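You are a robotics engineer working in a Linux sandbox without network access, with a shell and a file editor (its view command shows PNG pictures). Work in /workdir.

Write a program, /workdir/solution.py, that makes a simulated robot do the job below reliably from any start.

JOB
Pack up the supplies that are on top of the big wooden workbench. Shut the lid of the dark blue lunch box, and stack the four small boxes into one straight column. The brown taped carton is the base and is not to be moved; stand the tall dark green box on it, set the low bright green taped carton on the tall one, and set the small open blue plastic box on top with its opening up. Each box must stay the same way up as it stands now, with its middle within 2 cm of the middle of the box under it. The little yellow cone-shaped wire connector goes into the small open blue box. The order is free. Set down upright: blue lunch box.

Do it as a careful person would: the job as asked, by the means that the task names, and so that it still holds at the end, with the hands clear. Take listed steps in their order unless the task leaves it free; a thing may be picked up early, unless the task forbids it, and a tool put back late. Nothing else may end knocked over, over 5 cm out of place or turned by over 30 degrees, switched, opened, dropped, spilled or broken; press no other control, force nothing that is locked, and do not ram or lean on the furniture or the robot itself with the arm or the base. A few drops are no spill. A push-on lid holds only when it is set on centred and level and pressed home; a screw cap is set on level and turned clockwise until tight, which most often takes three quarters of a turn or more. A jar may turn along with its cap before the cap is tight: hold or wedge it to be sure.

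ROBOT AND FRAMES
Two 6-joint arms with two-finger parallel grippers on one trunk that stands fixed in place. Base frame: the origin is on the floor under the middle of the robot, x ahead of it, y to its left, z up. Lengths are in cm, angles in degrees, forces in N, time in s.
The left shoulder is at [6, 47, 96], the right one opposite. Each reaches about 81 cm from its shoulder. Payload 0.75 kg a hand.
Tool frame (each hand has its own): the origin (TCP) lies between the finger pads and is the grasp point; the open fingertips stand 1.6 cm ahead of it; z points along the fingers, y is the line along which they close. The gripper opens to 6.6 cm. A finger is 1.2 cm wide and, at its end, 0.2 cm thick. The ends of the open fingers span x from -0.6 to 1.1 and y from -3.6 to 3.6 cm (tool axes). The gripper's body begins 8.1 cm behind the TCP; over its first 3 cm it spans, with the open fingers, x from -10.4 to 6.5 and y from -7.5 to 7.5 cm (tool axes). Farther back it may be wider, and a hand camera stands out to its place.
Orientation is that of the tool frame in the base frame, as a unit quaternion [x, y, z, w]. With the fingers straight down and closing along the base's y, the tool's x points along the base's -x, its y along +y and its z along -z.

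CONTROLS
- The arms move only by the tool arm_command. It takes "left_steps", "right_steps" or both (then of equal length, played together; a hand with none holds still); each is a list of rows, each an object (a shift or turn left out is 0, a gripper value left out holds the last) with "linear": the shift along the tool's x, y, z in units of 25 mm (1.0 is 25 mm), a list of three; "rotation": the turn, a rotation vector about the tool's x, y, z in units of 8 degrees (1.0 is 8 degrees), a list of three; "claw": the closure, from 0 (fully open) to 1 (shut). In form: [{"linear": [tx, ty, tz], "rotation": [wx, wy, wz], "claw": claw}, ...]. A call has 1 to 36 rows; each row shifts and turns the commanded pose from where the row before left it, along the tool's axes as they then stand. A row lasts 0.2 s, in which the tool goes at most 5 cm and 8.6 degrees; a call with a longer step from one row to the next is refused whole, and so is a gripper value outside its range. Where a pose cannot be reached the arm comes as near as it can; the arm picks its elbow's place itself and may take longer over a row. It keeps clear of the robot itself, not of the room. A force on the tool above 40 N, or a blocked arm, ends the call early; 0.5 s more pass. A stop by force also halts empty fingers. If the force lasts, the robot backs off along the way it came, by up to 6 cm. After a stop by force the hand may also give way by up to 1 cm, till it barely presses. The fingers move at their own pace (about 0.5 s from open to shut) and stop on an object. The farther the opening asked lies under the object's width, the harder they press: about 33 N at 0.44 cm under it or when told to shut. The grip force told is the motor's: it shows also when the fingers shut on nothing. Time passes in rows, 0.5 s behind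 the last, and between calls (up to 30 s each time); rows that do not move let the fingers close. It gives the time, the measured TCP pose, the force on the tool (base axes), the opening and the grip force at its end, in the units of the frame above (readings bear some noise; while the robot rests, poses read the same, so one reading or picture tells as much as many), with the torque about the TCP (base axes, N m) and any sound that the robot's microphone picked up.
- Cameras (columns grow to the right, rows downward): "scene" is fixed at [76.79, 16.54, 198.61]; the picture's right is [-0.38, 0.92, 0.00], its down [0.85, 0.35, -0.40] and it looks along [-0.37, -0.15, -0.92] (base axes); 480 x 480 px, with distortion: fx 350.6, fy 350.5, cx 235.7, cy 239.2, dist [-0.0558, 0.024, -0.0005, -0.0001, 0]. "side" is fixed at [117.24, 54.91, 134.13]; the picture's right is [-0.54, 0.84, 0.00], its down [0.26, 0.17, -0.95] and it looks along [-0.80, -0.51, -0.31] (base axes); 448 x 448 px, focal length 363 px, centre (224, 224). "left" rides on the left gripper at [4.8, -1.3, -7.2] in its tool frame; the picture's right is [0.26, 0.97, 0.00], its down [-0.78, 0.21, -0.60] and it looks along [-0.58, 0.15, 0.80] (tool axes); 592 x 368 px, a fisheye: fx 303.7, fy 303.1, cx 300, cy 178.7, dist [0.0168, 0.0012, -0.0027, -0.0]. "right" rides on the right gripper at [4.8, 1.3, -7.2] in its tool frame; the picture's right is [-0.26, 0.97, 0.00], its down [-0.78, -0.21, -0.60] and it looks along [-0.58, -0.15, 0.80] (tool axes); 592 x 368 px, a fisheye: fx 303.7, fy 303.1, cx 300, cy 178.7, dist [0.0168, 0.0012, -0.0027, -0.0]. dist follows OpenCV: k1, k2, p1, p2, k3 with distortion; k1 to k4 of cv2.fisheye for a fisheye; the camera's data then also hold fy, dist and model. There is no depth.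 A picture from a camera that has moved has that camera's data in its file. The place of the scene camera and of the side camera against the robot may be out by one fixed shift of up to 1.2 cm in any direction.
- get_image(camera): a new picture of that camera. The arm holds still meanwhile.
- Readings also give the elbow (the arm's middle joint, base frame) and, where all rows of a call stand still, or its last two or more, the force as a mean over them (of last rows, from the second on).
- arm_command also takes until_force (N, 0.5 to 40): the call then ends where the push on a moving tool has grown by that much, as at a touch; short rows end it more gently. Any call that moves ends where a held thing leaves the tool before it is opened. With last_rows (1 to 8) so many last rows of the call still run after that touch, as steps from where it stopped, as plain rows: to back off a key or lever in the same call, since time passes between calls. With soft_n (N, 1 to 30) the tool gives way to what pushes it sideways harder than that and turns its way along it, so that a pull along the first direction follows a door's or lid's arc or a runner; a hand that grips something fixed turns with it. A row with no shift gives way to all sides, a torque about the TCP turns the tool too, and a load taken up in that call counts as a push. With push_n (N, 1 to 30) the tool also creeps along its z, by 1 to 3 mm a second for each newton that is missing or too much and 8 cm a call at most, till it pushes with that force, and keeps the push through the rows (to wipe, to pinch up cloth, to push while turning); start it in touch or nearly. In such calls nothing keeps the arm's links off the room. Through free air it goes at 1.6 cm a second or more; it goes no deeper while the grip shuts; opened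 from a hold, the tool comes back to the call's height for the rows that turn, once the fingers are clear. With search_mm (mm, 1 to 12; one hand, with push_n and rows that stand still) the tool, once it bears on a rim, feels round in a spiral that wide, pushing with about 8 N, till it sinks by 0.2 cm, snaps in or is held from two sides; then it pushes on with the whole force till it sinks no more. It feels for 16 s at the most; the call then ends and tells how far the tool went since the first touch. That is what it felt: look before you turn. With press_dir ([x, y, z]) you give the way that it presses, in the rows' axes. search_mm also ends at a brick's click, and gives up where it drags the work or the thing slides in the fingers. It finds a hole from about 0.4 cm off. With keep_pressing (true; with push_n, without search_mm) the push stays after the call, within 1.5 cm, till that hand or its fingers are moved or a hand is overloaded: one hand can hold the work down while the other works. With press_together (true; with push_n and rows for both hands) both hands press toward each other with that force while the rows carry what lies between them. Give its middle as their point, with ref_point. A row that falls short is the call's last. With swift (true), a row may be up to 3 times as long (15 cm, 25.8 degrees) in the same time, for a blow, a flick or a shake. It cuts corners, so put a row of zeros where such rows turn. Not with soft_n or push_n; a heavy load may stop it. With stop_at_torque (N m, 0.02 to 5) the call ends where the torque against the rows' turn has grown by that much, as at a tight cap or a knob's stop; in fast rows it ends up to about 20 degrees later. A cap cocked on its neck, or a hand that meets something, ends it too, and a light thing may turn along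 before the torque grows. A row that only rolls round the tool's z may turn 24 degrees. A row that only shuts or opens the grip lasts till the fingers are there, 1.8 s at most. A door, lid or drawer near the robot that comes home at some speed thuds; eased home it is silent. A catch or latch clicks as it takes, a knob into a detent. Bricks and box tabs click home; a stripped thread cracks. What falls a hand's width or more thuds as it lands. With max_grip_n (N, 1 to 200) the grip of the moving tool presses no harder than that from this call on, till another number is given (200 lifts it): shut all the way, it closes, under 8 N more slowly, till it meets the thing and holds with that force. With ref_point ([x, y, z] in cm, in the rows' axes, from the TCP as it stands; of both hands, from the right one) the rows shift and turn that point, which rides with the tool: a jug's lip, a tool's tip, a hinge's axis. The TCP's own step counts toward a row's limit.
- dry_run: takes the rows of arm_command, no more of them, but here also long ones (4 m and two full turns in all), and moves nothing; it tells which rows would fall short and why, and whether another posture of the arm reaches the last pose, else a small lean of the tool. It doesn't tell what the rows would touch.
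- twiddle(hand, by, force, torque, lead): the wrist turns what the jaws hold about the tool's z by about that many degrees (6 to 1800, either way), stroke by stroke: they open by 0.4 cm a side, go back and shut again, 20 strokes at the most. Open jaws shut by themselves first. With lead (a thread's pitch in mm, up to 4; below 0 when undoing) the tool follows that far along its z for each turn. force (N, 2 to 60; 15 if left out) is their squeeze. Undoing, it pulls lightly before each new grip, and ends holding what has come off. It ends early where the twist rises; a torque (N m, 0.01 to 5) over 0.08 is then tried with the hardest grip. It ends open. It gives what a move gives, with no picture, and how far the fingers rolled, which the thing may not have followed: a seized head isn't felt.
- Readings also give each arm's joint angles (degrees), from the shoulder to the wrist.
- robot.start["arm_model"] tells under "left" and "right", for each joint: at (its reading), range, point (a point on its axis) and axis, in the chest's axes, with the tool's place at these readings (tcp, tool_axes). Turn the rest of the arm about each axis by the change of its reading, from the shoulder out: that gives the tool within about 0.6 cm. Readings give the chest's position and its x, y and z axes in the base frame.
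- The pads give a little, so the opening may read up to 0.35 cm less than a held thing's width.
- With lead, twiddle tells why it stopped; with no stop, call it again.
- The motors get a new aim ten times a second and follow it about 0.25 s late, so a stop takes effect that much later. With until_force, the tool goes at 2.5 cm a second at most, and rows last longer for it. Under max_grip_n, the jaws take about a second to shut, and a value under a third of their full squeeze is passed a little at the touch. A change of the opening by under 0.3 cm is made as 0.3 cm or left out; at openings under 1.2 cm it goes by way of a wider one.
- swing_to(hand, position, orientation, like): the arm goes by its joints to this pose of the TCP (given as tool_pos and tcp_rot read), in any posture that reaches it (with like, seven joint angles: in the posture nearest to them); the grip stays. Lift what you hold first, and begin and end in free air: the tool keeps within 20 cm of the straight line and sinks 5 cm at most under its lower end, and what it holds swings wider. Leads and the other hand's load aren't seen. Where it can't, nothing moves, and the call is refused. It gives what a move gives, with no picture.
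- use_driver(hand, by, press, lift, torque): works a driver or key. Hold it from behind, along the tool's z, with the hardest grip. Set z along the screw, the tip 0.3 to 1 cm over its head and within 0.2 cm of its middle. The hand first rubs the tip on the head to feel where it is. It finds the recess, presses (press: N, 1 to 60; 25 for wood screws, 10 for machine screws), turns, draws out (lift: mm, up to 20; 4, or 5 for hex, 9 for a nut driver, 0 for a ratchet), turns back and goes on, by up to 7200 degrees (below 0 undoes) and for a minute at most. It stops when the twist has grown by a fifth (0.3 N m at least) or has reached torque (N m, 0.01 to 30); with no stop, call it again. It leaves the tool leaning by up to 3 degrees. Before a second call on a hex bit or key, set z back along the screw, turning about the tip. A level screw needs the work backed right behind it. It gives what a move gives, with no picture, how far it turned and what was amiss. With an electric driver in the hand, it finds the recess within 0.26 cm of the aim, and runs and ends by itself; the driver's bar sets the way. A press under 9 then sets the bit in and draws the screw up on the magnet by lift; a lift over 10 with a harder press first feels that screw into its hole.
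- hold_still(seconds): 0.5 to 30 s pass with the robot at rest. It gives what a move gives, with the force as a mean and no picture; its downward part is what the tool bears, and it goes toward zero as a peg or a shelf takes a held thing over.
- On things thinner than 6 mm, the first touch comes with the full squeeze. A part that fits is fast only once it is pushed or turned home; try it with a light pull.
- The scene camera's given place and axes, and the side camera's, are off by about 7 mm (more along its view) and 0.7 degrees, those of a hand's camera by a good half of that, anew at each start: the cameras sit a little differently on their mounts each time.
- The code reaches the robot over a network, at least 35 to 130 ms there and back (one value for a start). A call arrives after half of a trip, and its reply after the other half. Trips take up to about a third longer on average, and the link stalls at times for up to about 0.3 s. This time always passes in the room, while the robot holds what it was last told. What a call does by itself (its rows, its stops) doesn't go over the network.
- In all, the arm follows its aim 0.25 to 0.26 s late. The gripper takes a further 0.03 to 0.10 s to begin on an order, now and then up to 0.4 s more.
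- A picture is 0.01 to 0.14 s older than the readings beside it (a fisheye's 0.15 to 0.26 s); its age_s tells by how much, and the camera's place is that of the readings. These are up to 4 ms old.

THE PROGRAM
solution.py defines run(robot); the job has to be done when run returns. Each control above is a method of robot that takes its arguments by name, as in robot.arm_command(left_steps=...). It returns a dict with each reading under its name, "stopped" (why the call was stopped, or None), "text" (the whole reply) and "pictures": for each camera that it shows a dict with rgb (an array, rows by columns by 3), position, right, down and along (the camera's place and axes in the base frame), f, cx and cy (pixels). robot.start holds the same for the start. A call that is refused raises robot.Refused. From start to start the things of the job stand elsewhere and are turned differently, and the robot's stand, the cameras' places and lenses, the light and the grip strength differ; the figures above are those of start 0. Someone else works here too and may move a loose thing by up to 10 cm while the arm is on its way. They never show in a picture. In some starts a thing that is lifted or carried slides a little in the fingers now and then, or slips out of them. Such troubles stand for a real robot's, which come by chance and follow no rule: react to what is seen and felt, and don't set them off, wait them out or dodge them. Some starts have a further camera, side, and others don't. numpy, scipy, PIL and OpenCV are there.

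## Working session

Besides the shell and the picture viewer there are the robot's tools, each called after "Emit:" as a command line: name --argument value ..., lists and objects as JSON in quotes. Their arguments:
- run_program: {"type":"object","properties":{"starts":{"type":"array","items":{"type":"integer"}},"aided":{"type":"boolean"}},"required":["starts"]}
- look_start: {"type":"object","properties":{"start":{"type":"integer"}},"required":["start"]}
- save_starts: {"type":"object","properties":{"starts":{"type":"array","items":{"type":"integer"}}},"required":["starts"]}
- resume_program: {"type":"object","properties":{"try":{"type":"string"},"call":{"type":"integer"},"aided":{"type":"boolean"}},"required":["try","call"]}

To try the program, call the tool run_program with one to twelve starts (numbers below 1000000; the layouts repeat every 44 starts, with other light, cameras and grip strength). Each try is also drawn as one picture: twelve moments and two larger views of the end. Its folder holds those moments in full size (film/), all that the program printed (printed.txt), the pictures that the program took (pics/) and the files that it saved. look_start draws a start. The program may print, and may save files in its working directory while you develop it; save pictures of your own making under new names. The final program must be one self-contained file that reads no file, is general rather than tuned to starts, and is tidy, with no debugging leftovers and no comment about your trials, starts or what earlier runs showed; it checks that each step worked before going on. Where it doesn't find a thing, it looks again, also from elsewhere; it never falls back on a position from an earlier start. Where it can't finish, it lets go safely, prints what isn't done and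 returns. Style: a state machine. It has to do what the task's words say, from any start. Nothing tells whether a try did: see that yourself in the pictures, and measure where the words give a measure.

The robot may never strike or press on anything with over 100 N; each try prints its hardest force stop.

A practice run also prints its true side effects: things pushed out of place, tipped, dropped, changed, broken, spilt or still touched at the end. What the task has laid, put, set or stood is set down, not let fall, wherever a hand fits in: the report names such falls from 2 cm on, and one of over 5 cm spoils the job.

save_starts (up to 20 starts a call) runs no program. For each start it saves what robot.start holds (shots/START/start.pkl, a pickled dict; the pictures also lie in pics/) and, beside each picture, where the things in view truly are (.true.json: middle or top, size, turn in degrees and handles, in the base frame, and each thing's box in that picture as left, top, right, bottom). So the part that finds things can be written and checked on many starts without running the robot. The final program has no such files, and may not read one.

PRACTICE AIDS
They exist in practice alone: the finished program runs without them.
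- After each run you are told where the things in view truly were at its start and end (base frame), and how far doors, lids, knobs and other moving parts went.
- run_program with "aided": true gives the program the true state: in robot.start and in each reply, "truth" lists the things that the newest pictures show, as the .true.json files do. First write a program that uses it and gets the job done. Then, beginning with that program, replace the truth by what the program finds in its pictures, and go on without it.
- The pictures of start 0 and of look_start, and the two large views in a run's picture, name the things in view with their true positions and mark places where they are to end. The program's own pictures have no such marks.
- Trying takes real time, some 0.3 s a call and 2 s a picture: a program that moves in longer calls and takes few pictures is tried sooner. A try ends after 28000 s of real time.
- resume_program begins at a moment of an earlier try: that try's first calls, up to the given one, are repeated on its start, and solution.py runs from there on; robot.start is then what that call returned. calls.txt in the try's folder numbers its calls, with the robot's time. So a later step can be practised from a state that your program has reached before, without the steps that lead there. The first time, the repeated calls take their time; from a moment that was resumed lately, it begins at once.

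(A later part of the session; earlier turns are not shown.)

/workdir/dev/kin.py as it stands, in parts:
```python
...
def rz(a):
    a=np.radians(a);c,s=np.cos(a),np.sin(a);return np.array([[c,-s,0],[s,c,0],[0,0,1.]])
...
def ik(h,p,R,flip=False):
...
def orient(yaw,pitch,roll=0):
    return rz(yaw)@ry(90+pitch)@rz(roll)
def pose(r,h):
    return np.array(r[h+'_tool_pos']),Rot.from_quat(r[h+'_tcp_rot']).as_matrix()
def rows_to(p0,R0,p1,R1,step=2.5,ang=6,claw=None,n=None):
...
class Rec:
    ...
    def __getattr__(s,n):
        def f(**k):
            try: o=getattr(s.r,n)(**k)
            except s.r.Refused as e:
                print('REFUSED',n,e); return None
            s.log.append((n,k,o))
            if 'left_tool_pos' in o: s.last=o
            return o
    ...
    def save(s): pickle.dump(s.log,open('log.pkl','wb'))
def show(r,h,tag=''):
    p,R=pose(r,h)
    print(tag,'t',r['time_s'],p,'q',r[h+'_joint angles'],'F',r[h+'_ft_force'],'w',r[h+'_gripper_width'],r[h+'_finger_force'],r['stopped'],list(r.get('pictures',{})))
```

View /workdir/dev/a.png

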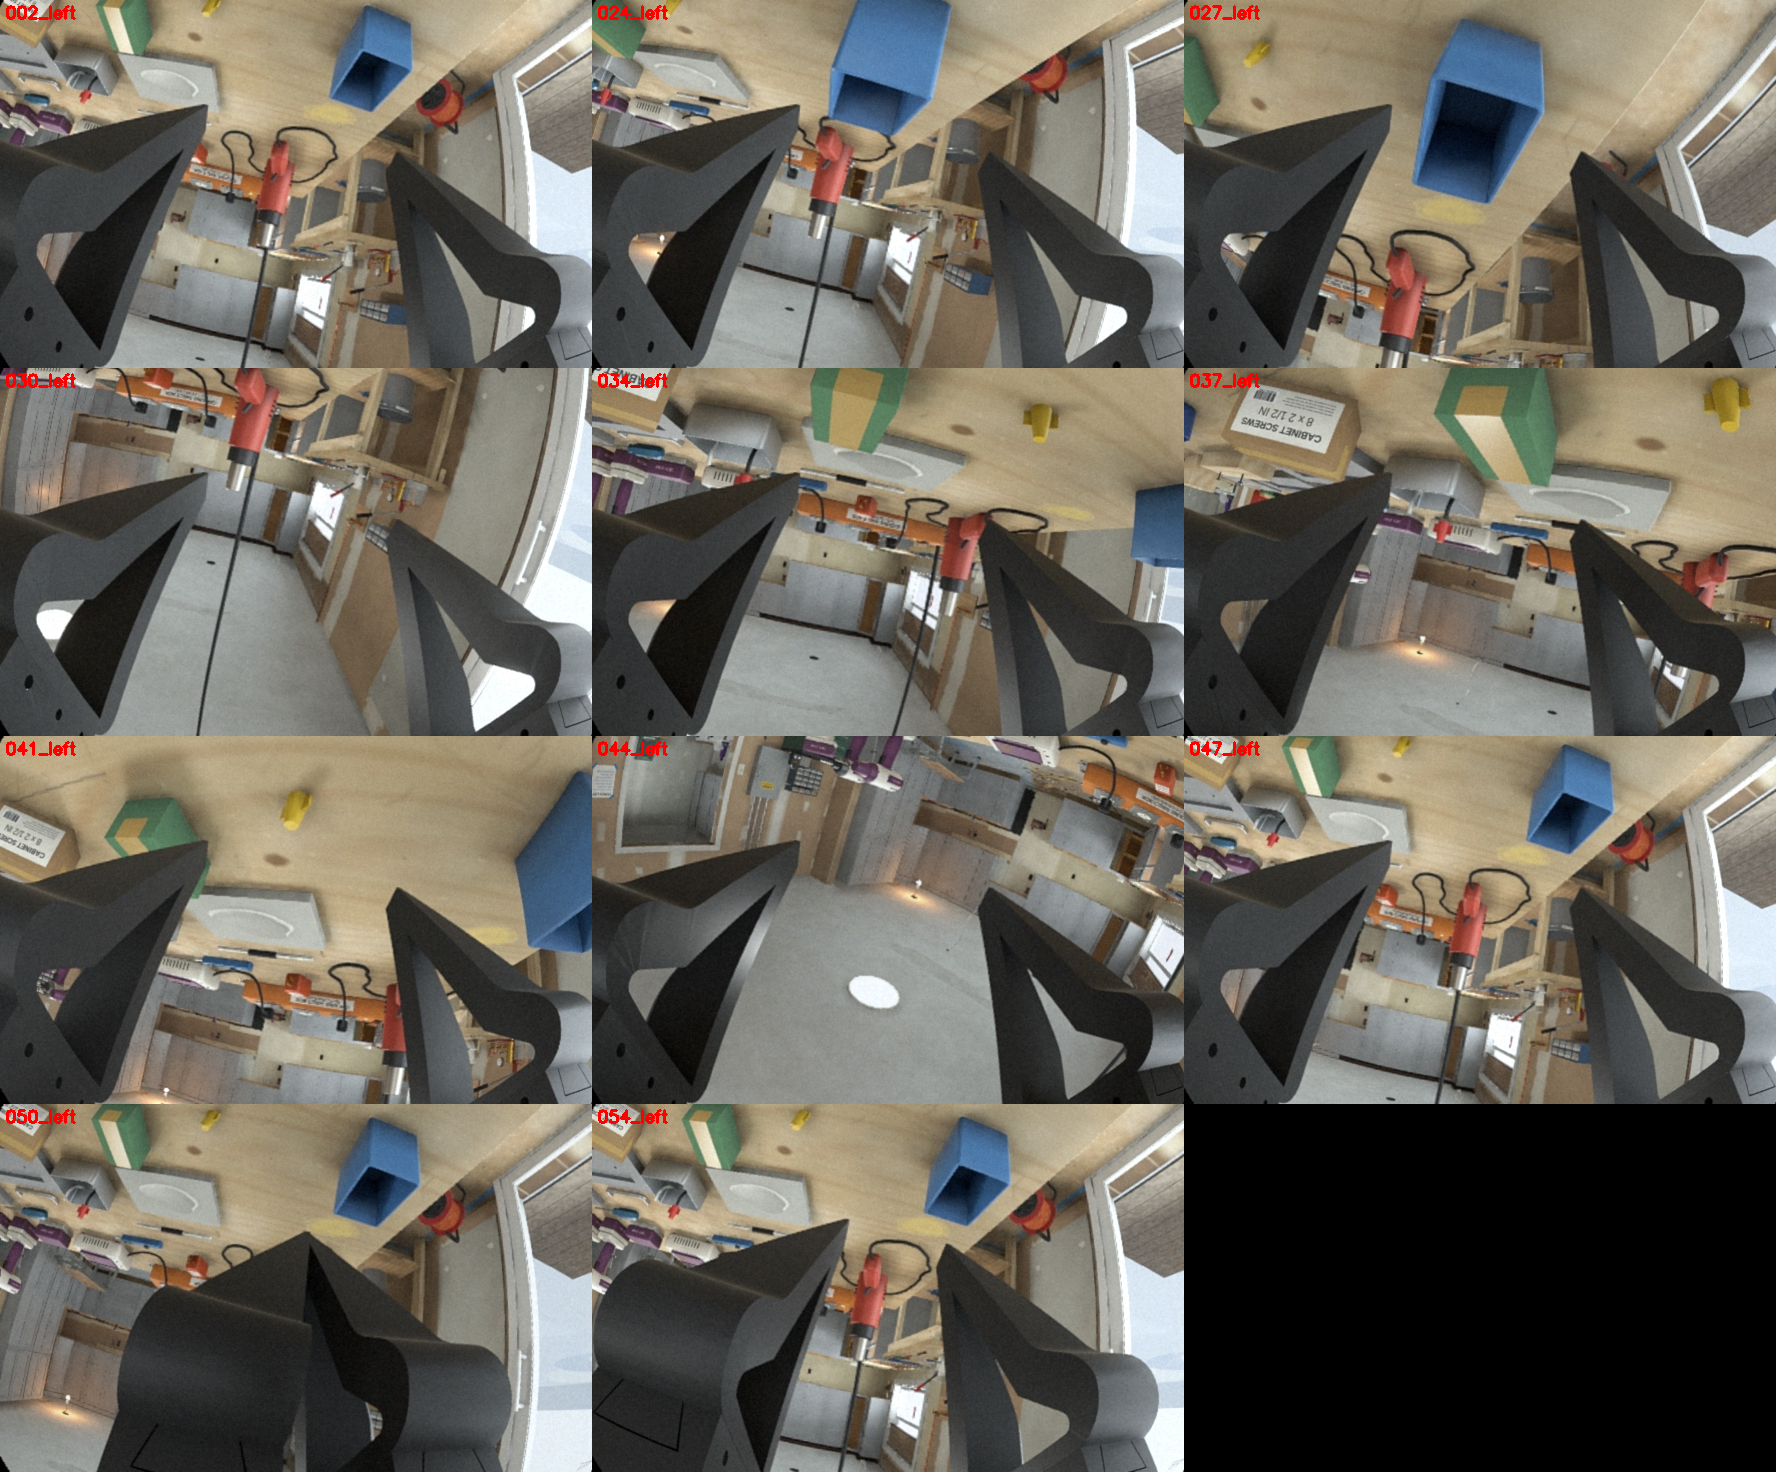

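View /workdir/dev/b.png

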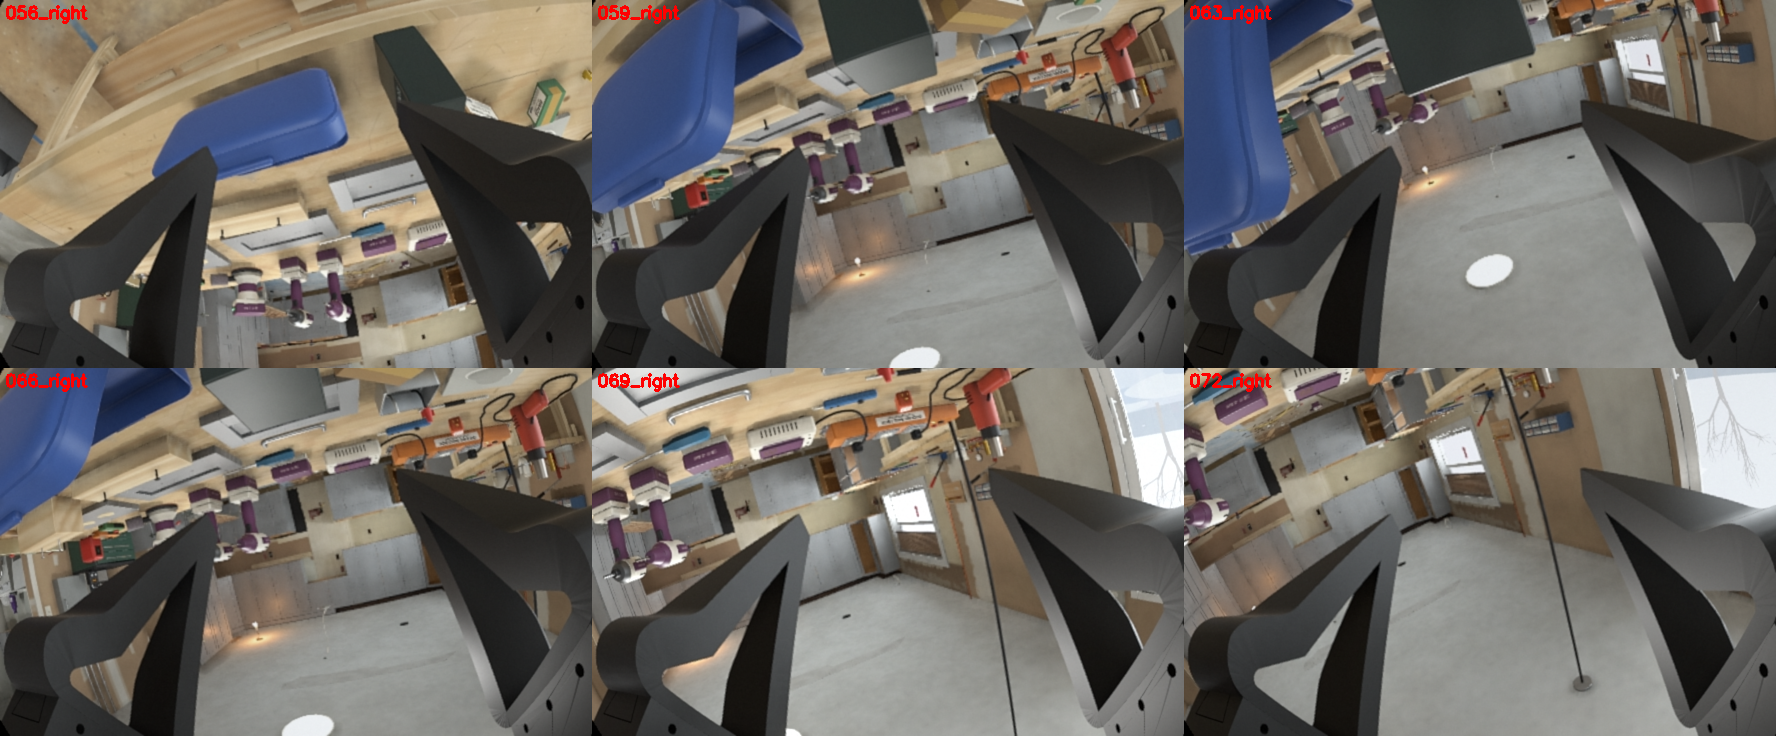

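View /workdir/dev/c.png

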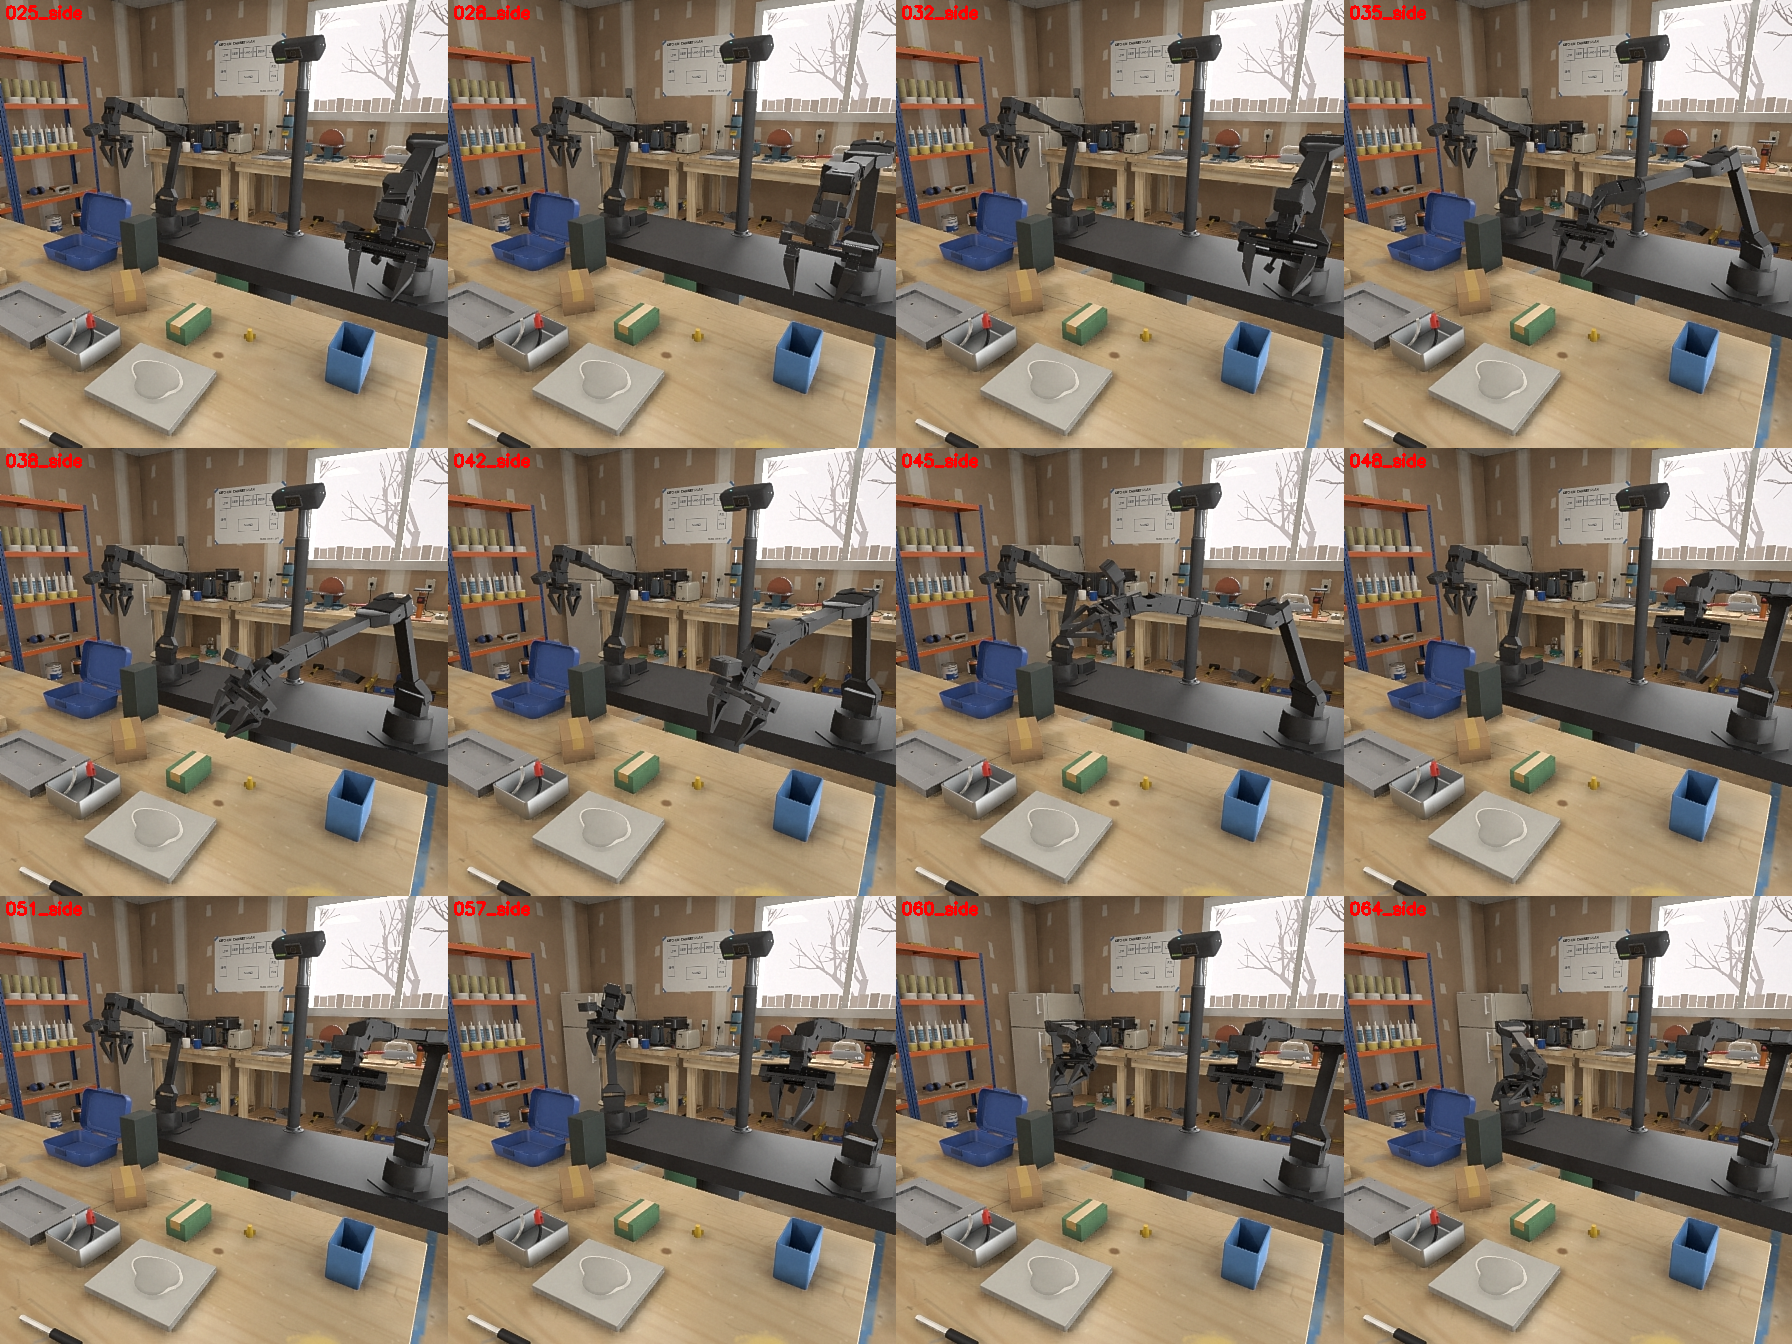

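```bash
cd /workdir; cat > dev/cam.py <<'E'
import numpy as np,cv2,pickle,json,sys
sys.path.insert(0,'/workdir/dev')
from kin import *
def axes(c): return np.array([c['right'],c['down'],c['along']],float).T
def proj_c(c,X):
    d=c.get('dist',None)
    if c.get('model')=='fisheye':
        r=np.hypot(X[...,0],X[...,1])+1e-9; t=np.arctan2(r,X[...,2]); t2=t*t
        s=t*(1+t2*(d[0]+t2*(d[1]+t2*(d[2]+t2*d[3]))))/r; x,y=X[...,0]*s,X[...,1]*s
    else:
        x,y=X[...,0]/X[...,2],X[...,1]/X[...,2]
        if d is not None:
            r2=x*x+y*y; k=1+r2*(d[0]+r2*(d[1]+r2*d[4]))
            x,y=x*k+2*d[2]*x*y+d[3]*(r2+2*x*x),y*k+d[2]*(r2+2*y*y)+2*d[3]*x*y
    return np.stack([c['f']*x+c['cx'],c.get('fy',c['f'])*y+c['cy']],-1)
def proj(c,P): return proj_c(c,(np.asarray(P,float)-c['position'])@axes(c))
def box_edges(ctr,size,R,eye):
    h=np.array(size)/2; e=R.T@(eye-ctr); out=[]
    for a in range(3):
        b,c=(a+1)%3,(a+2)%3
        for sb in(-1,1):
            for sc in(-1,1):
                vb,vc=e[b]*sb>h[b],e[c]*sc>h[c]
                if vb or vc:
                    p=np.zeros(3);p[b]=sb*h[b];p[c]=sc*h[c];d=np.zeros(3);d[a]=h[a]
                    out.append((ctr+R@(p-d),ctr+R@(p+d),vb!=vc))
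    return out
def draw(im,c,things,col=(255,0,255),sc=1):
    for t in things:
        if 'size' not in t: continue
        for a,b,_ in box_edges(np.array(t['centre']),t['size'],rz(t['yaw']),np.array(c['position'])):
            uv=proj(c,a+np.linspace(0,1,12)[:,None]*(b-a))
            if np.abs(uv).max()<3000: cv2.polylines(im,[((uv+.5)*sc*8-4).astype(np.int32)],False,col,1,cv2.LINE_AA,3)
def tile(ims,n):
    H=max(i.shape[0] for i in ims);W=max(i.shape[1] for i in ims)
    ims=[cv2.copyMakeBorder(i,0,H-i.shape[0],0,W-i.shape[1],0) for i in ims]
    while len(ims)%n: ims.append(ims[0]*0)
    return np.vstack([np.hstack(ims[i:i+n]) for i in range(0,len(ims),n)])
def truth(s):
    return {t['name']:t for c in ['scene','side','left','right'] for t in json.load(open(f'/workdir/shots/{s}/pics/000_{c}.true.json'))['things']}
E
cat > dev/a1.py <<'E'
from cam import *
log=pickle.load(open('runs/004_start0/log.pkl','rb'))
T=list(truth(0).values()); ims=[]
for n,k,o in log:
    if n=='get_image' and k['camera'] in('left','right'):
        c=o['pictures'][k['camera']]; im=c['rgb'].copy(); draw(im,c,T); ims.append(im)
print(o.keys(), log[2][2]['truth'])
cv2.imwrite('dev/a.png',tile([ims[i] for i in (0,1,2,4,5,6,11,12,13)],3)[...,::-1])
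E
python3 dev/a1.py | cut -c1-600
```

```text
dict_keys(['stopped', 'text', 'taken', 'truth', 'pictures']) [{'name': 'lunch box lid', 'centre': [42.8, -39.0, 101.0], 'handles': [[42.6, -39.0, 108.1]], 'moves': 'turns', 'axis': [0.0, -1.0, 0.0], 'pivot': [46.9, -39.0, 94.4], 'now': 105.0, 'shut_open': [0.0, 105.0]}, {'name': 'screw box', 'centre': [49.0, -18.6, 97.5], 'size': [8.5, 6.0, 15.0], 'yaw': 0.0, 'tilt': 0, 'foot_top_z': [90.0, 105.0]}, {'name': 'box of cabinet screws', 'centre': [64.9, -6.8, 93.0], 'size': [11.0, 7.0, 6.0], 'yaw': -127.0, 'tilt': 0, 'foot_top_z': [90.0, 96.0]}, {'name': 'box of brads', 'centre': [66.4, 12.7, 92.0
```

View /workdir/dev/a.png

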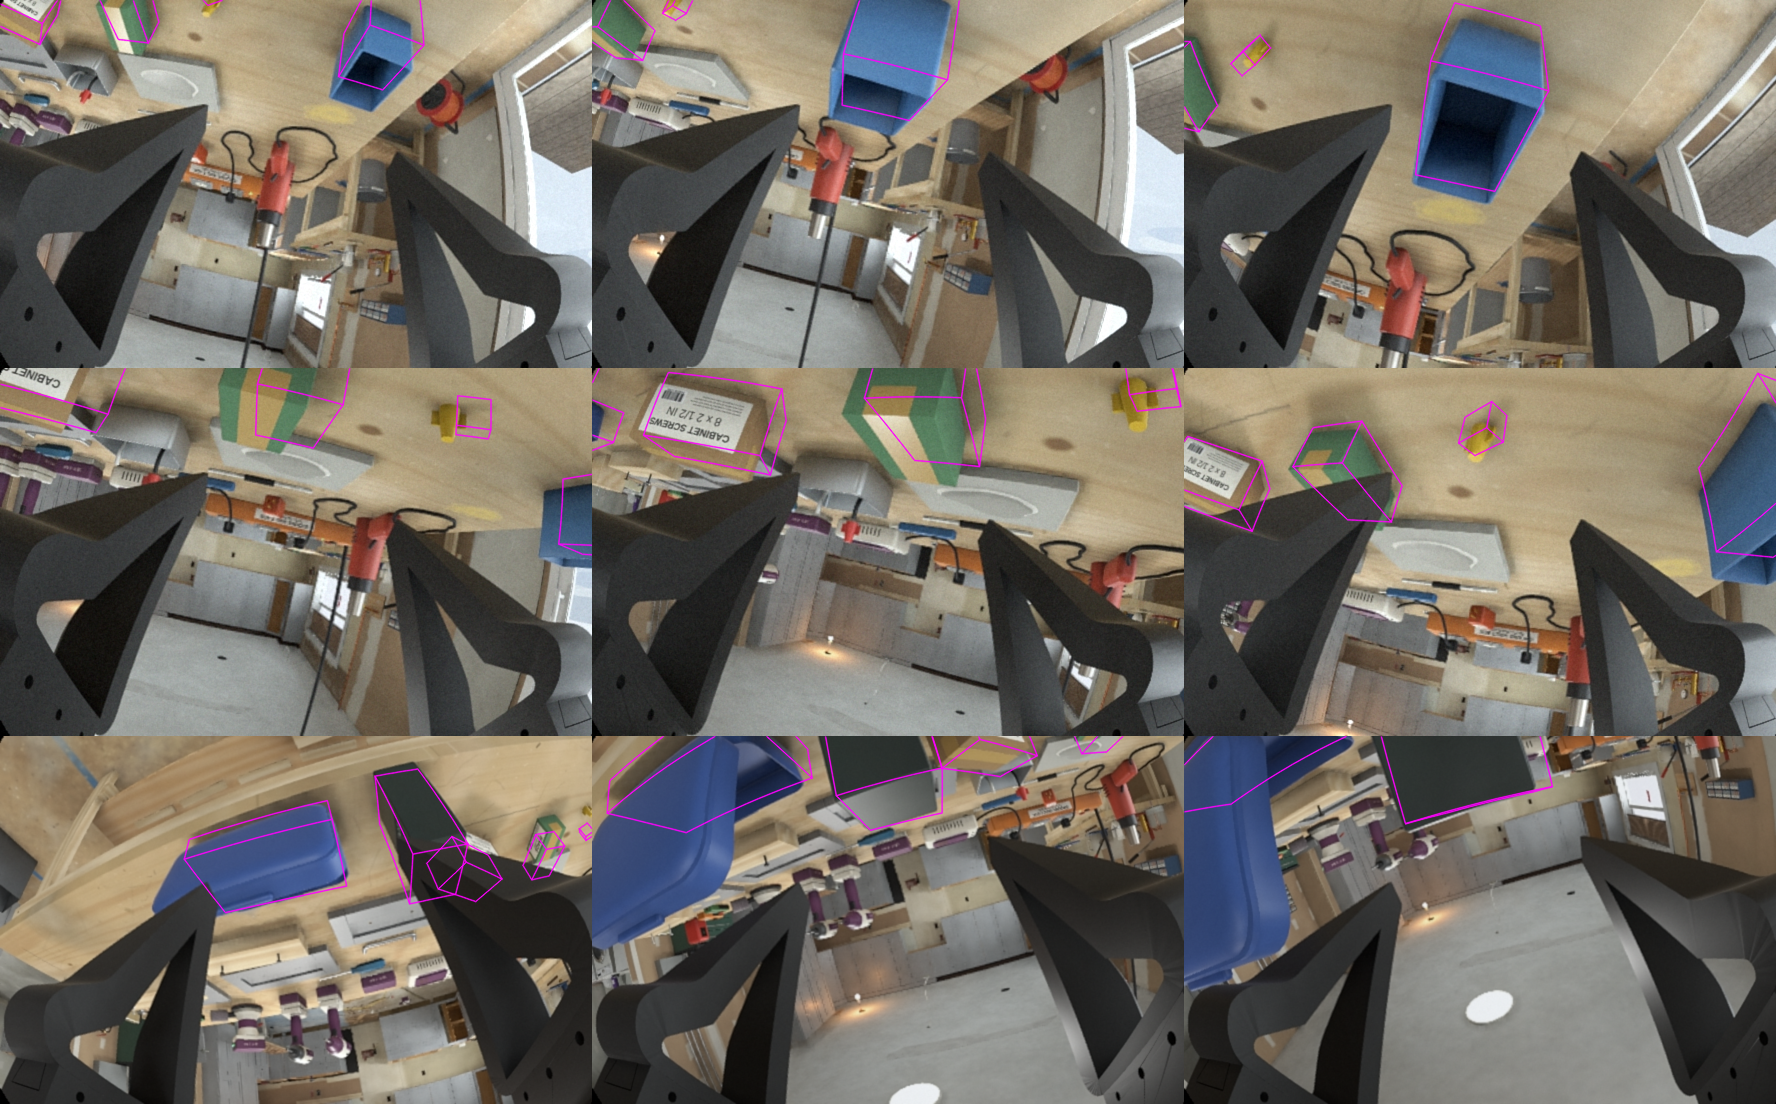

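```bash
cd /workdir; cat > dev/e2.py <<'E'
def run(robot):
    b=Rec(robot)
    def sw(h,p,R,flip=False):
        q=ik(h,p,R,flip); 
        if q is None: print('no ik',p); return
        r=b.swing_to(hand=h,position=list(map(float,p)),orientation=Rot.from_matrix(R).as_quat().tolist(),like=q.tolist())
        if r: show(r,h,'swing')
        return r
    # right camera looks along +y, level
    sw('right',[35,-14,128],orient(90,36))
    for claw in (0,0.75):
        for yaw in (0,90) if claw==0 else (90,0):
            sw('left',[35,14,124],orient(yaw,90)); b.arm_command(left_steps=[{'claw':claw}]); b.get_image(camera='right')
    b.arm_command(left_steps=[{'claw':0}])
    sw('left',[35,14,124],orient(-90,90)); b.get_image(camera='right')
    sw('right',[30,-30,125],orient(0,80))
    # joint following
    rng=np.random.default_rng(0)
    for h,p0,R0 in [('left',[55,15,122],orient(-20,25)),('left',[50,35,118],orient(0,60)),('right',[55,-12,124],orient(20,20))]:
        if h=='right': sw('left',[30,47,120],orient(0,90))
        sw(h,p0,R0); p0=np.array(p0,float); p,R=p0,R0
        for i in range(22):
            s=[3,1,0.4][i%3]
            p1=(p0 if s==3 else p)+rng.normal(size=3)*s*0.7; R1=(R0 if s==3 else R)@Rot.from_rotvec(np.radians(rng.normal(size=3)*s)).as_matrix()
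            if ik(h,p1,R1) is None: continue
            r=b.arm_command(**{h+'_steps':rows_to(p,R,p1,R1,step=1.5)+[{}]*(i%2)})
            print('CMD',h,ik(h,p1,R1).round(2).tolist(),r[h+'_joint angles'],r[h+'_tool_pos'],r[h+'_ft_force'])
            b.log.append(('cmd',{'h':h,'p':p1,'R':R1},r))
            p,R=p1,R1
    b.save()
E
cat dev/kin.py dev/e2.py > solution.py
```

```text
(no output)
```

Emit:
run_program --starts '[10]' --aided true

```text
start 10: the program ran to its end; ended at 90 s after 82 calls; force stops 0; side effects: none; picture: runs/005_start10/film.png
truly, at the start (base frame, cm): lunch box lid middle [47.8, -34.0, 101.0], turned to 105.0 degrees (shut 0.0, open 105.0); screw box middle [62.6, -18.0, 97.5], turned 0.0 degrees; box of cabinet screws middle [62.2, 2.0, 93.0], turned -46.0 degrees; box of brads middle [62.7, 18.9, 92.0], turned 0.0 degrees; wall box middle [69.1, 45.7, 93.5], turned 0.0 degrees; wire connector middle [57.3, 36.7, 91.2], turned -49.0 degrees; lunch box middle [59.0, -34.0, 92.1], turned 90.0 degrees
truly, at the end (base frame, cm): lunch box lid middle [47.8, -34.0, 101.0], turned to 105.0 degrees (shut 0.0, open 105.0); screw box middle [62.6, -18.0, 97.5], turned 0.0 degrees; box of cabinet screws middle [62.2, 2.0, 93.0], turned -46.0 degrees; box of brads middle [62.7, 18.9, 92.0], turned 0.0 degrees; wall box middle [69.1, 45.7, 93.5], turned 0.0 degrees; wire connector middle [57.3, 36.7, 91.2], turned -49.0 degrees; lunch box middle [59.0, -34.0, 92.1], turned 90.0 degrees; drilled drawer front middle [86.0, -17.0, 90.9], turned -90.0 degrees; wire connector middle [87.0, 7.1, 97.3], turned -90.0 degrees; junction box middle [87.0, 4.5, 93.1], turned -90.0 degrees
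truly, parts that move: lunch box lid turns from 0 (shut) to 105 (open) degrees: 105 at the start, 105 to 105 on the way, 105 at the end
, 25.9, 54.3] [54.86, -12.31, 114.48] [15.9, 15.3, 2.9]
CMD right [42.72, 9.47, 0.0, 84.04, -56.08, 25.14, 58.39] [42.6, 12.1, 0.0, 83.7, -55.9, 25.6, 58.4] [54.55, -12.09, 114.37] [15.8, 15.0, 2.8]
CMD right [36.51, 20.45, 0.0, 49.84, -6.42, 40.33, 10.55] [36.7, 20.8, 0.0, 50.5, -6.7, 40.6, 10.5] [57.54, -10.46, 124.15] [-21.2, -14.8, -16.1]
CMD right [36.32, 19.4, 0.0, 51.54, -6.95, 39.47, 10.48] [36.4, 21.1, 0.0, 50.5, -6.9, 40.6, 10.3] [57.83, -10.67, 123.89] [10.7, 9.7, 11.9]
CMD right [35.78, 19.75, 0.0, 50.63, -6.27, 39.67, 9.61] [35.8, 21.0, 0.0, 50.4, -5.8, 40.7, 9.3] [58.05, -11.03, 123.97] [-17.2, -10.1, -14.6]
CMD right [45.06, 12.03, 0.0, 65.7, -39.09, 37.02, 41.47] [44.9, 15.1, 0.0, 64.9, -38.6, 37.4, 40.8] [54.12, -9.73, 122.03] [17.5, 17.1, 8.5]
CMD right [44.16, 13.05, 0.0, 63.64, -36.58, 37.11, 38.53] [44.3, 15.0, 0.0, 64.2, -36.4, 37.4, 38.4] [54.24, -9.89, 122.41] [-5.5, -5.1, -10.0]
CMD right [43.62, 12.64, 0.0, 63.78, -35.4, 37.08, 37.21] [43.8, 15.0, 0.0, 64.0, -35.5, 37.4, 37.5] [54.48, -10.19, 122.43] [-1.8, -0.3, -7.1]
CMD right [37.19, 11.2, 0.0, 63.32, -20.46, 34.32, 22.99] [37.4, 14.1, 0.0, 63.5, -20.3, 35.1, 22.8] [56.64, -13.32, 123.04] [7.2, 7.0, -2.1]
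CMD right [35.89, 12.95, 0.0, 61.35, -15.96, 33.44, 18.82] [36.2, 14.0, 0.0, 62.0, -16.8, 33.8, 19.5] [56.98, -13.7, 124.6] [-8.2, -4.9, -5.6]
CMD right [36.09, 13.87, 0.0, 60.95, -18.02, 33.13, 20.33] [36.2, 14.4, 0.0, 61.2, -17.8, 33.7, 20.1] [57.24, -13.75, 124.97] [-16.9, -15.2, -12.7]
CMD right [39.69, 21.27, 0.0, 51.04, -27.04, 44.89, 30.72] [39.5, 21.7, 0.0, 51.7, -26.6, 44.9, 30.5] [58.24, -12.06, 122.2] [-19.0, -18.1, -14.2]
CMD right [41.74, 21.74, 0.0, 49.5, -29.03, 45.85, 31.56] [41.7, 22.4, 0.0, 49.6, -28.8, 46.5, 31.3] [57.33, -10.71, 122.87] [-19.5, -19.4, -16.3]
CMD right [41.66, 21.49, 0.0, 50.23, -29.44, 45.69, 31.83] [41.7, 22.5, 0.0, 49.5, -28.9, 46.4, 31.4] [57.36, -10.66, 122.88] [6.5, 6.1, 10.3]
CMD right [42.79, 21.53, 0.0, 53.51, -28.72, 42.86, 33.13] [42.7, 22.6, 0.0, 53.1, -28.8, 43.4, 33.0] [56.91, -9.08, 120.7] [7.9, 6.8, 9.9]
CMD right [42.87, 21.84, 0.0, 55.14, -28.73, 39.67, 33.9] [42.8, 22.7, 0.0, 54.2, -28.3, 41.0, 33.3] [56.91, -8.39, 120.44] [1.0, 0.9, 6.5]
CMD right [42.86, 20.75, 0.0, 57.64, -29.62, 37.97, 35.17] [42.8, 22.7, 0.0, 56.6, -28.8, 39.0, 34.5] [56.99, -8.09, 118.94] [12.6, 11.7, 10.5]
CMD right [39.01, 15.93, 0.0, 59.15, -25.12, 40.17, 27.11] [39.2, 18.8, 0.0, 59.0, -25.2, 40.0, 27.3] [57.54, -12.03, 120.69] [19.2, 17.6, 10.0]
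```

```bash
cd /workdir; grep -v CMD runs/005_start10/printed.txt | cut -c1-150; cat > dev/a2.py <<'E'
from cam import *
log=pickle.load(open('runs/005_start10/log.pkl','rb'))
ims=[];last=None
for n,k,o in log:
    if 'left_tool_pos' in o: last=o
    if n=='get_image':
        c=o['pictures']['right']; p,R=pose(last,'left')
        # orthographic-like resample on the plane through the tool axis facing the camera
        e=c['position']-p; ax=R[:,0] if abs(R[:,0]@e)<abs(R[:,1]@e) else R[:,1]
        name='x' if abs(R[:,0]@e)<abs(R[:,1]@e) else 'y'
        u,v=np.meshgrid(np.arange(-13,13,1/17),np.arange(-27,5,1/17))
        uv=proj(c,p+u[...,None]*ax+v[...,None]*R[:,2]).astype(np.float32)
        im=cv2.remap(c['rgb'],uv[...,0],uv[...,1],cv2.INTER_CUBIC)
        im=(255*(im/255.)**0.55).astype(np.uint8)
        for g in range(-12,13,2):
            for z in range(-26,5,2): cv2.circle(im,(int((g+13)*17),int((z+27)*17)),1,(255,0,0) if g and z else (0,255,0),-1)
        cv2.putText(im,name+' w=%.1f'%last['left_gripper_width'],(5,20),0,0.7,(255,0,0),2); ims.append(im)
cv2.imwrite('dev/a.png',tile(ims,3)[...,::-1])
E
python3 dev/a2.py
```

```text
swing t 1.7 [ 35.13 -14.24 127.2 ] q [30.0, 1.9, 0.0, 61.3, 43.9, 85.5, -49.7] F [-14.0, -9.1, -15.9] w 6.59 0.1 None []
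no ik [35, 14, 124]
no ik [35, 14, 124]
no ik [35, 14, 124]
no ik [35, 14, 124]
no ik [35, 14, 124]
swing t 9.0 [ 30.73 -29.41 123.72] q [39.5, -4.2, 0.0, 59.4, -7.1, 119.2, 35.4] F [0.9, -1.2, -11.8] w 6.59 0.0 None []
swing t 11.1 [ 55.05  15.16 120.91] q [38.8, 11.5, 0.0, 67.8, -26.4, 41.5, 28.7] F [-12.7, 11.5, -8.0] w 6.59 0.1 None []
swing t 35.5 [ 50.59  34.7  115.87] q [19.6, 5.4, 0.0, 68.6, -9.8, 80.4, 18.6] F [-2.3, 0.3, -10.3] w 6.59 0.0 None []
swing t 62.9 [ 30.54  46.9  119.1 ] q [0.3, -15.2, 0.0, 80.5, -0.2, 116.5, 0.3] F [-0.3, -0.8, -10.2] w 6.59 0.0 None []
swing t 65.2 [ 55.12 -12.1  123.2 ] q [42.3, 15.0, 0.0, 61.4, -33.2, 41.5, 34.5] F [-10.7, -9.6, -4.5] w 6.59 0.0 None []
```

View /workdir/dev/a.png

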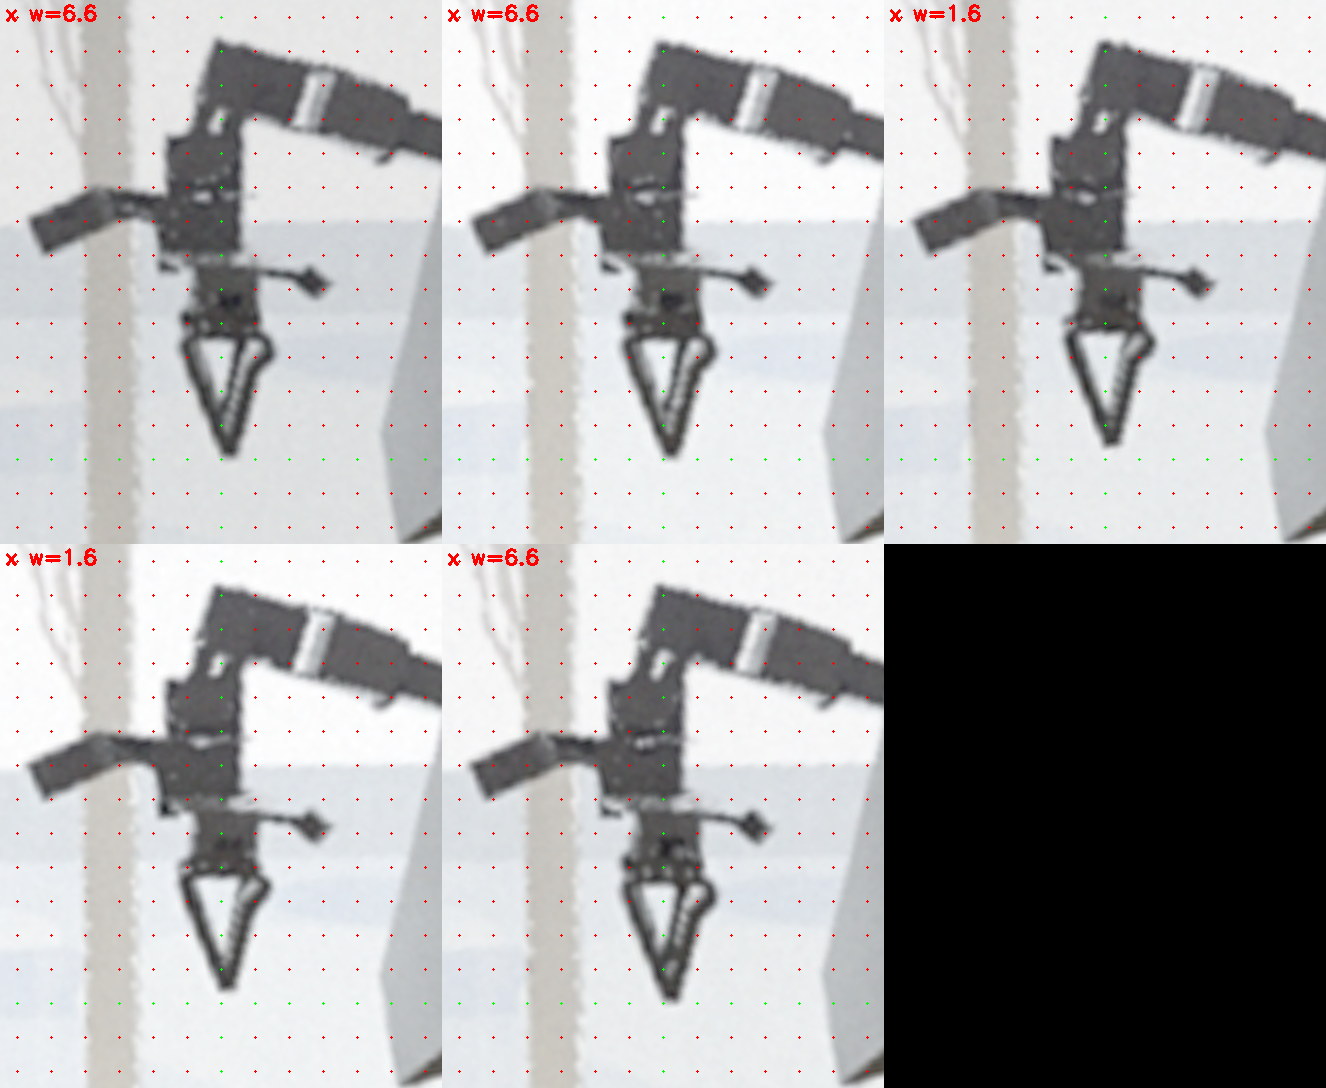

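```bash
cd /workdir; cat > dev/e3.py <<'E'
CAM={'left':np.array([4.8,-1.3,-7.2]),'right':np.array([4.8,1.3,-7.2])}
def run(robot):
    b=Rec(robot)
    def sw(h,p,R,flip=False):
        q=ik(h,p,R,flip); 
        if q is None: print('no ik',p); return
        r=b.swing_to(hand=h,position=list(map(float,p)),orientation=Rot.from_matrix(R).as_quat().tolist(),like=q.tolist())
        return r
    sw('right',[27,-5,120],orient(90,36))
    for claw in (0,0.75):
        for yaw in (0,-90) if claw==0 else (-90,0):
            sw('left',[26,20,117],orient(yaw,90)); b.arm_command(left_steps=[{'claw':claw}]); b.get_image(camera='right')
    b.arm_command(left_steps=[{'claw':0}])
    sw('right',[30,-30,125],orient(0,80))
    b.save()
E
cat dev/kin.py dev/e3.py > solution.py
```

```text
(no output)
```

Emit:
run_program --starts '[10]' --aided true

```text
start 10: the program ran to its end; ended at 16 s after 15 calls; force stops 0; side effects: none; picture: runs/006_start10/film.png
truly, at the start (base frame, cm): lunch box lid middle [47.8, -34.0, 101.0], turned to 105.0 degrees (shut 0.0, open 105.0); screw box middle [62.6, -18.0, 97.5], turned 0.0 degrees; box of cabinet screws middle [62.2, 2.0, 93.0], turned -46.0 degrees; box of brads middle [62.7, 18.9, 92.0], turned 0.0 degrees; wall box middle [69.1, 45.7, 93.5], turned 0.0 degrees; wire connector middle [57.3, 36.7, 91.2], turned -49.0 degrees; lunch box middle [59.0, -34.0, 92.1], turned 90.0 degrees
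truly, at the end (base frame, cm): lunch box lid middle [47.8, -34.0, 101.0], turned to 105.0 degrees (shut 0.0, open 105.0); screw box middle [62.6, -18.0, 97.5], turned 0.0 degrees; box of cabinet screws middle [62.2, 2.0, 93.0], turned -46.0 degrees; box of brads middle [62.7, 18.9, 92.0], turned 0.0 degrees; wall box middle [69.1, 45.7, 93.5], turned 0.0 degrees; wire connector middle [57.3, 36.7, 91.2], turned -49.0 degrees; lunch box middle [59.0, -34.0, 92.1], turned 90.0 degrees
truly, parts that move: lunch box lid turns from 0 (shut) to 105 (open) degrees: 105 at the start, 105 to 105 on the way, 105 at the end
```

```bash
cd /workdir; sed -i 's/005_start10/006_start10/; s/tile(ims,3)/tile(ims,4)/' dev/a2.py; python3 dev/a2.py
cat > dev/a3.py <<'E'
from cam import *
log=pickle.load(open('runs/005_start10/log.pkl','rb'))
prev=None;D=[]
for n,k,o in log:
    if n=='cmd':
        h=k['h'];qc=np.delete(ik(h,k['p'],k['R']),2); q=np.delete(np.array(o[h+'_joint angles']),2)
        if prev is not None and np.abs(q-prev).max()<25: D.append((h,q,q-prev,q-qc))
        prev=q
for j in range(6):
    up=[d[3][j] for d in D if d[2][j]>0.3]; dn=[d[3][j] for d in D if d[2][j]<-0.3]
    print(j,'up %.2f %.2f'%(np.mean(up),np.std(up)),'down %.2f %.2f'%(np.mean(dn),np.std(dn)))
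for j in (0,1,2,4):
    print(j,' '.join('%.1f:%.1f'%(d[2][j],d[3][j]) for d in sorted(D,key=lambda d:d[2][j])))
E
python3 dev/a3.py
```

```text
0 up -0.18 0.08 down 0.12 0.11
1 up 0.50 0.46 down 2.30 0.30
2 up -0.37 0.27 down 0.72 0.31
3 up 0.04 0.33 down 0.46 0.25
4 up 0.06 0.21 down 0.46 0.31
5 up -0.42 0.30 down 0.18 0.27
0 -6.4:0.2 -4.6:0.1 -3.7:0.2 -3.6:0.2 -2.5:-0.0 -2.5:-0.0 -1.6:-0.1 -1.2:0.2 -1.2:0.3 -1.2:-0.0 -1.2:0.3 -1.0:0.3 -0.6:0.0 -0.6:0.1 -0.6:0.2 -0.6:0.2 -0.5:0.1 -0.5:0.0 -0.5:0.2 -0.4:-0.0 -0.3:0.1 -0.3:0.1 -0.2:0.2 -0.2:-0.1 -0.1:0.1 -0.1:0.1 -0.1:0.1 -0.1:0.1 -0.1:-0.0 -0.1:0.2 0.0:-0.1 0.0:0.0 0.0:-0.2 0.0:-0.2 0.0:0.1 0.0:0.0 0.0:-0.1 0.1:-0.1 0.1:-0.3 0.3:-0.3 0.3:-0.1 0.6:-0.2 0.6:-0.2 0.6:-0.1 0.9:-0.1 1.0:-0.1 1.1:-0.2 1.3:-0.1 1.4:-0.3 1.4:-0.3 2.2:-0.0 2.3:-0.2 2.9:-0.2 3.3:-0.2 3.9:-0.3 4.5:-0.2 5.8:-0.1 8.2:-0.2
1 -16.0:2.2 -10.5:2.5 -5.9:2.6 -5.4:2.1 -4.3:2.3 -3.9:2.9 -3.6:2.3 -2.3:2.3 -1.4:2.2 -1.3:2.6 -1.1:2.0 -0.9:2.9 -0.8:2.1 -0.7:2.3 -0.5:2.0 -0.4:2.2 -0.4:1.7 -0.3:2.2 -0.2:2.6 -0.1:1.4 -0.1:1.3 -0.1:0.8 -0.1:0.4 -0.1:0.9 -0.1:2.6 -0.1:2.0 -0.1:1.1 0.0:1.5 0.0:1.9 0.0:2.6 0.0:1.0 0.0:0.9 0.0:2.4 0.0:2.3 0.0:1.5 0.0:1.5 0.0:2.4 0.0:2.0 0.1:2.6 0.1:0.9 0.1:0.8 0.1:0.4 0.1:0.4 0.1:0.3 0.1:1.7 0.1:0.5 0.1:1.0 0.1:1.1 0.3:2.2 0.3:1.7 0.4:0.5 0.6:0.3 0.7:0.7 1.0:0.4 3.0:0.1 7.3:0.4 10.1:0.1 14.2:0.2
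2 -24.0:1.2 -15.8:1.1 -9.5:0.7 -3.5:0.8 -3.3:0.9 -3.2:1.0 -2.1:0.1 -1.9:1.0 -1.5:0.7 -1.5:0.6 -1.2:0.7 -1.0:0.9 -0.9:0.5 -0.8:0.3 -0.7:0.6 -0.6:0.9 -0.5:0.2 -0.3:0.7 -0.2:0.1 -0.2:0.2 -0.1:-0.2 -0.1:-0.7 -0.1:0.0 0.0:0.3 0.0:0.0 0.0:-0.2 0.0:-1.0 0.3:0.0 0.3:-0.3 0.3:-0.5 0.8:-0.5 0.9:-0.3 1.0:0.4 1.1:-0.5 1.1:-0.9 1.2:-0.3 1.5:-0.2 1.5:-0.3 1.6:-0.3 1.8:-0.5 2.0:-0.5 2.1:-0.3 2.3:-0.6 2.4:-1.0 2.4:-0.2 2.5:0.0 2.5:-0.2 3.2:-0.2 3.6:-0.4 4.7:-0.4 5.0:-0.5 5.5:-0.1 6.3:-0.4 6.5:-0.3 9.1:-0.1 17.7:-0.2 22.2:-0.4 23.6:-0.7
4 -12.8:0.8 -9.5:0.4 -6.1:0.7 -6.1:0.2 -5.3:0.3 -4.4:0.3 -3.3:0.2 -3.0:0.7 -3.0:0.5 -2.8:0.5 -2.6:0.7 -2.4:0.3 -2.4:1.3 -2.4:0.3 -2.3:0.8 -2.0:1.0 -1.8:0.6 -1.6:0.2 -1.4:0.2 -1.3:0.4 -1.3:0.1 -1.3:0.4 -1.3:0.6 -1.1:0.5 -0.9:0.7 -0.7:0.5 -0.7:0.4 -0.6:0.4 -0.5:-0.4 -0.4:0.1 -0.3:0.5 -0.1:0.1 -0.1:0.7 -0.1:0.6 0.0:0.1 0.0:1.1 0.0:0.3 0.0:0.3 0.1:1.0 0.2:-0.0 0.2:0.1 0.4:0.2 0.4:0.1 0.5:0.1 0.6:0.5 0.7:-0.0 0.8:0.0 1.0:-0.2 1.3:0.0 1.4:-0.1 1.6:0.7 2.3:-0.0 2.6:-0.1 3.3:0.1 3.6:-0.0 11.2:0.0 11.8:-0.0 12.6:-0.2
```

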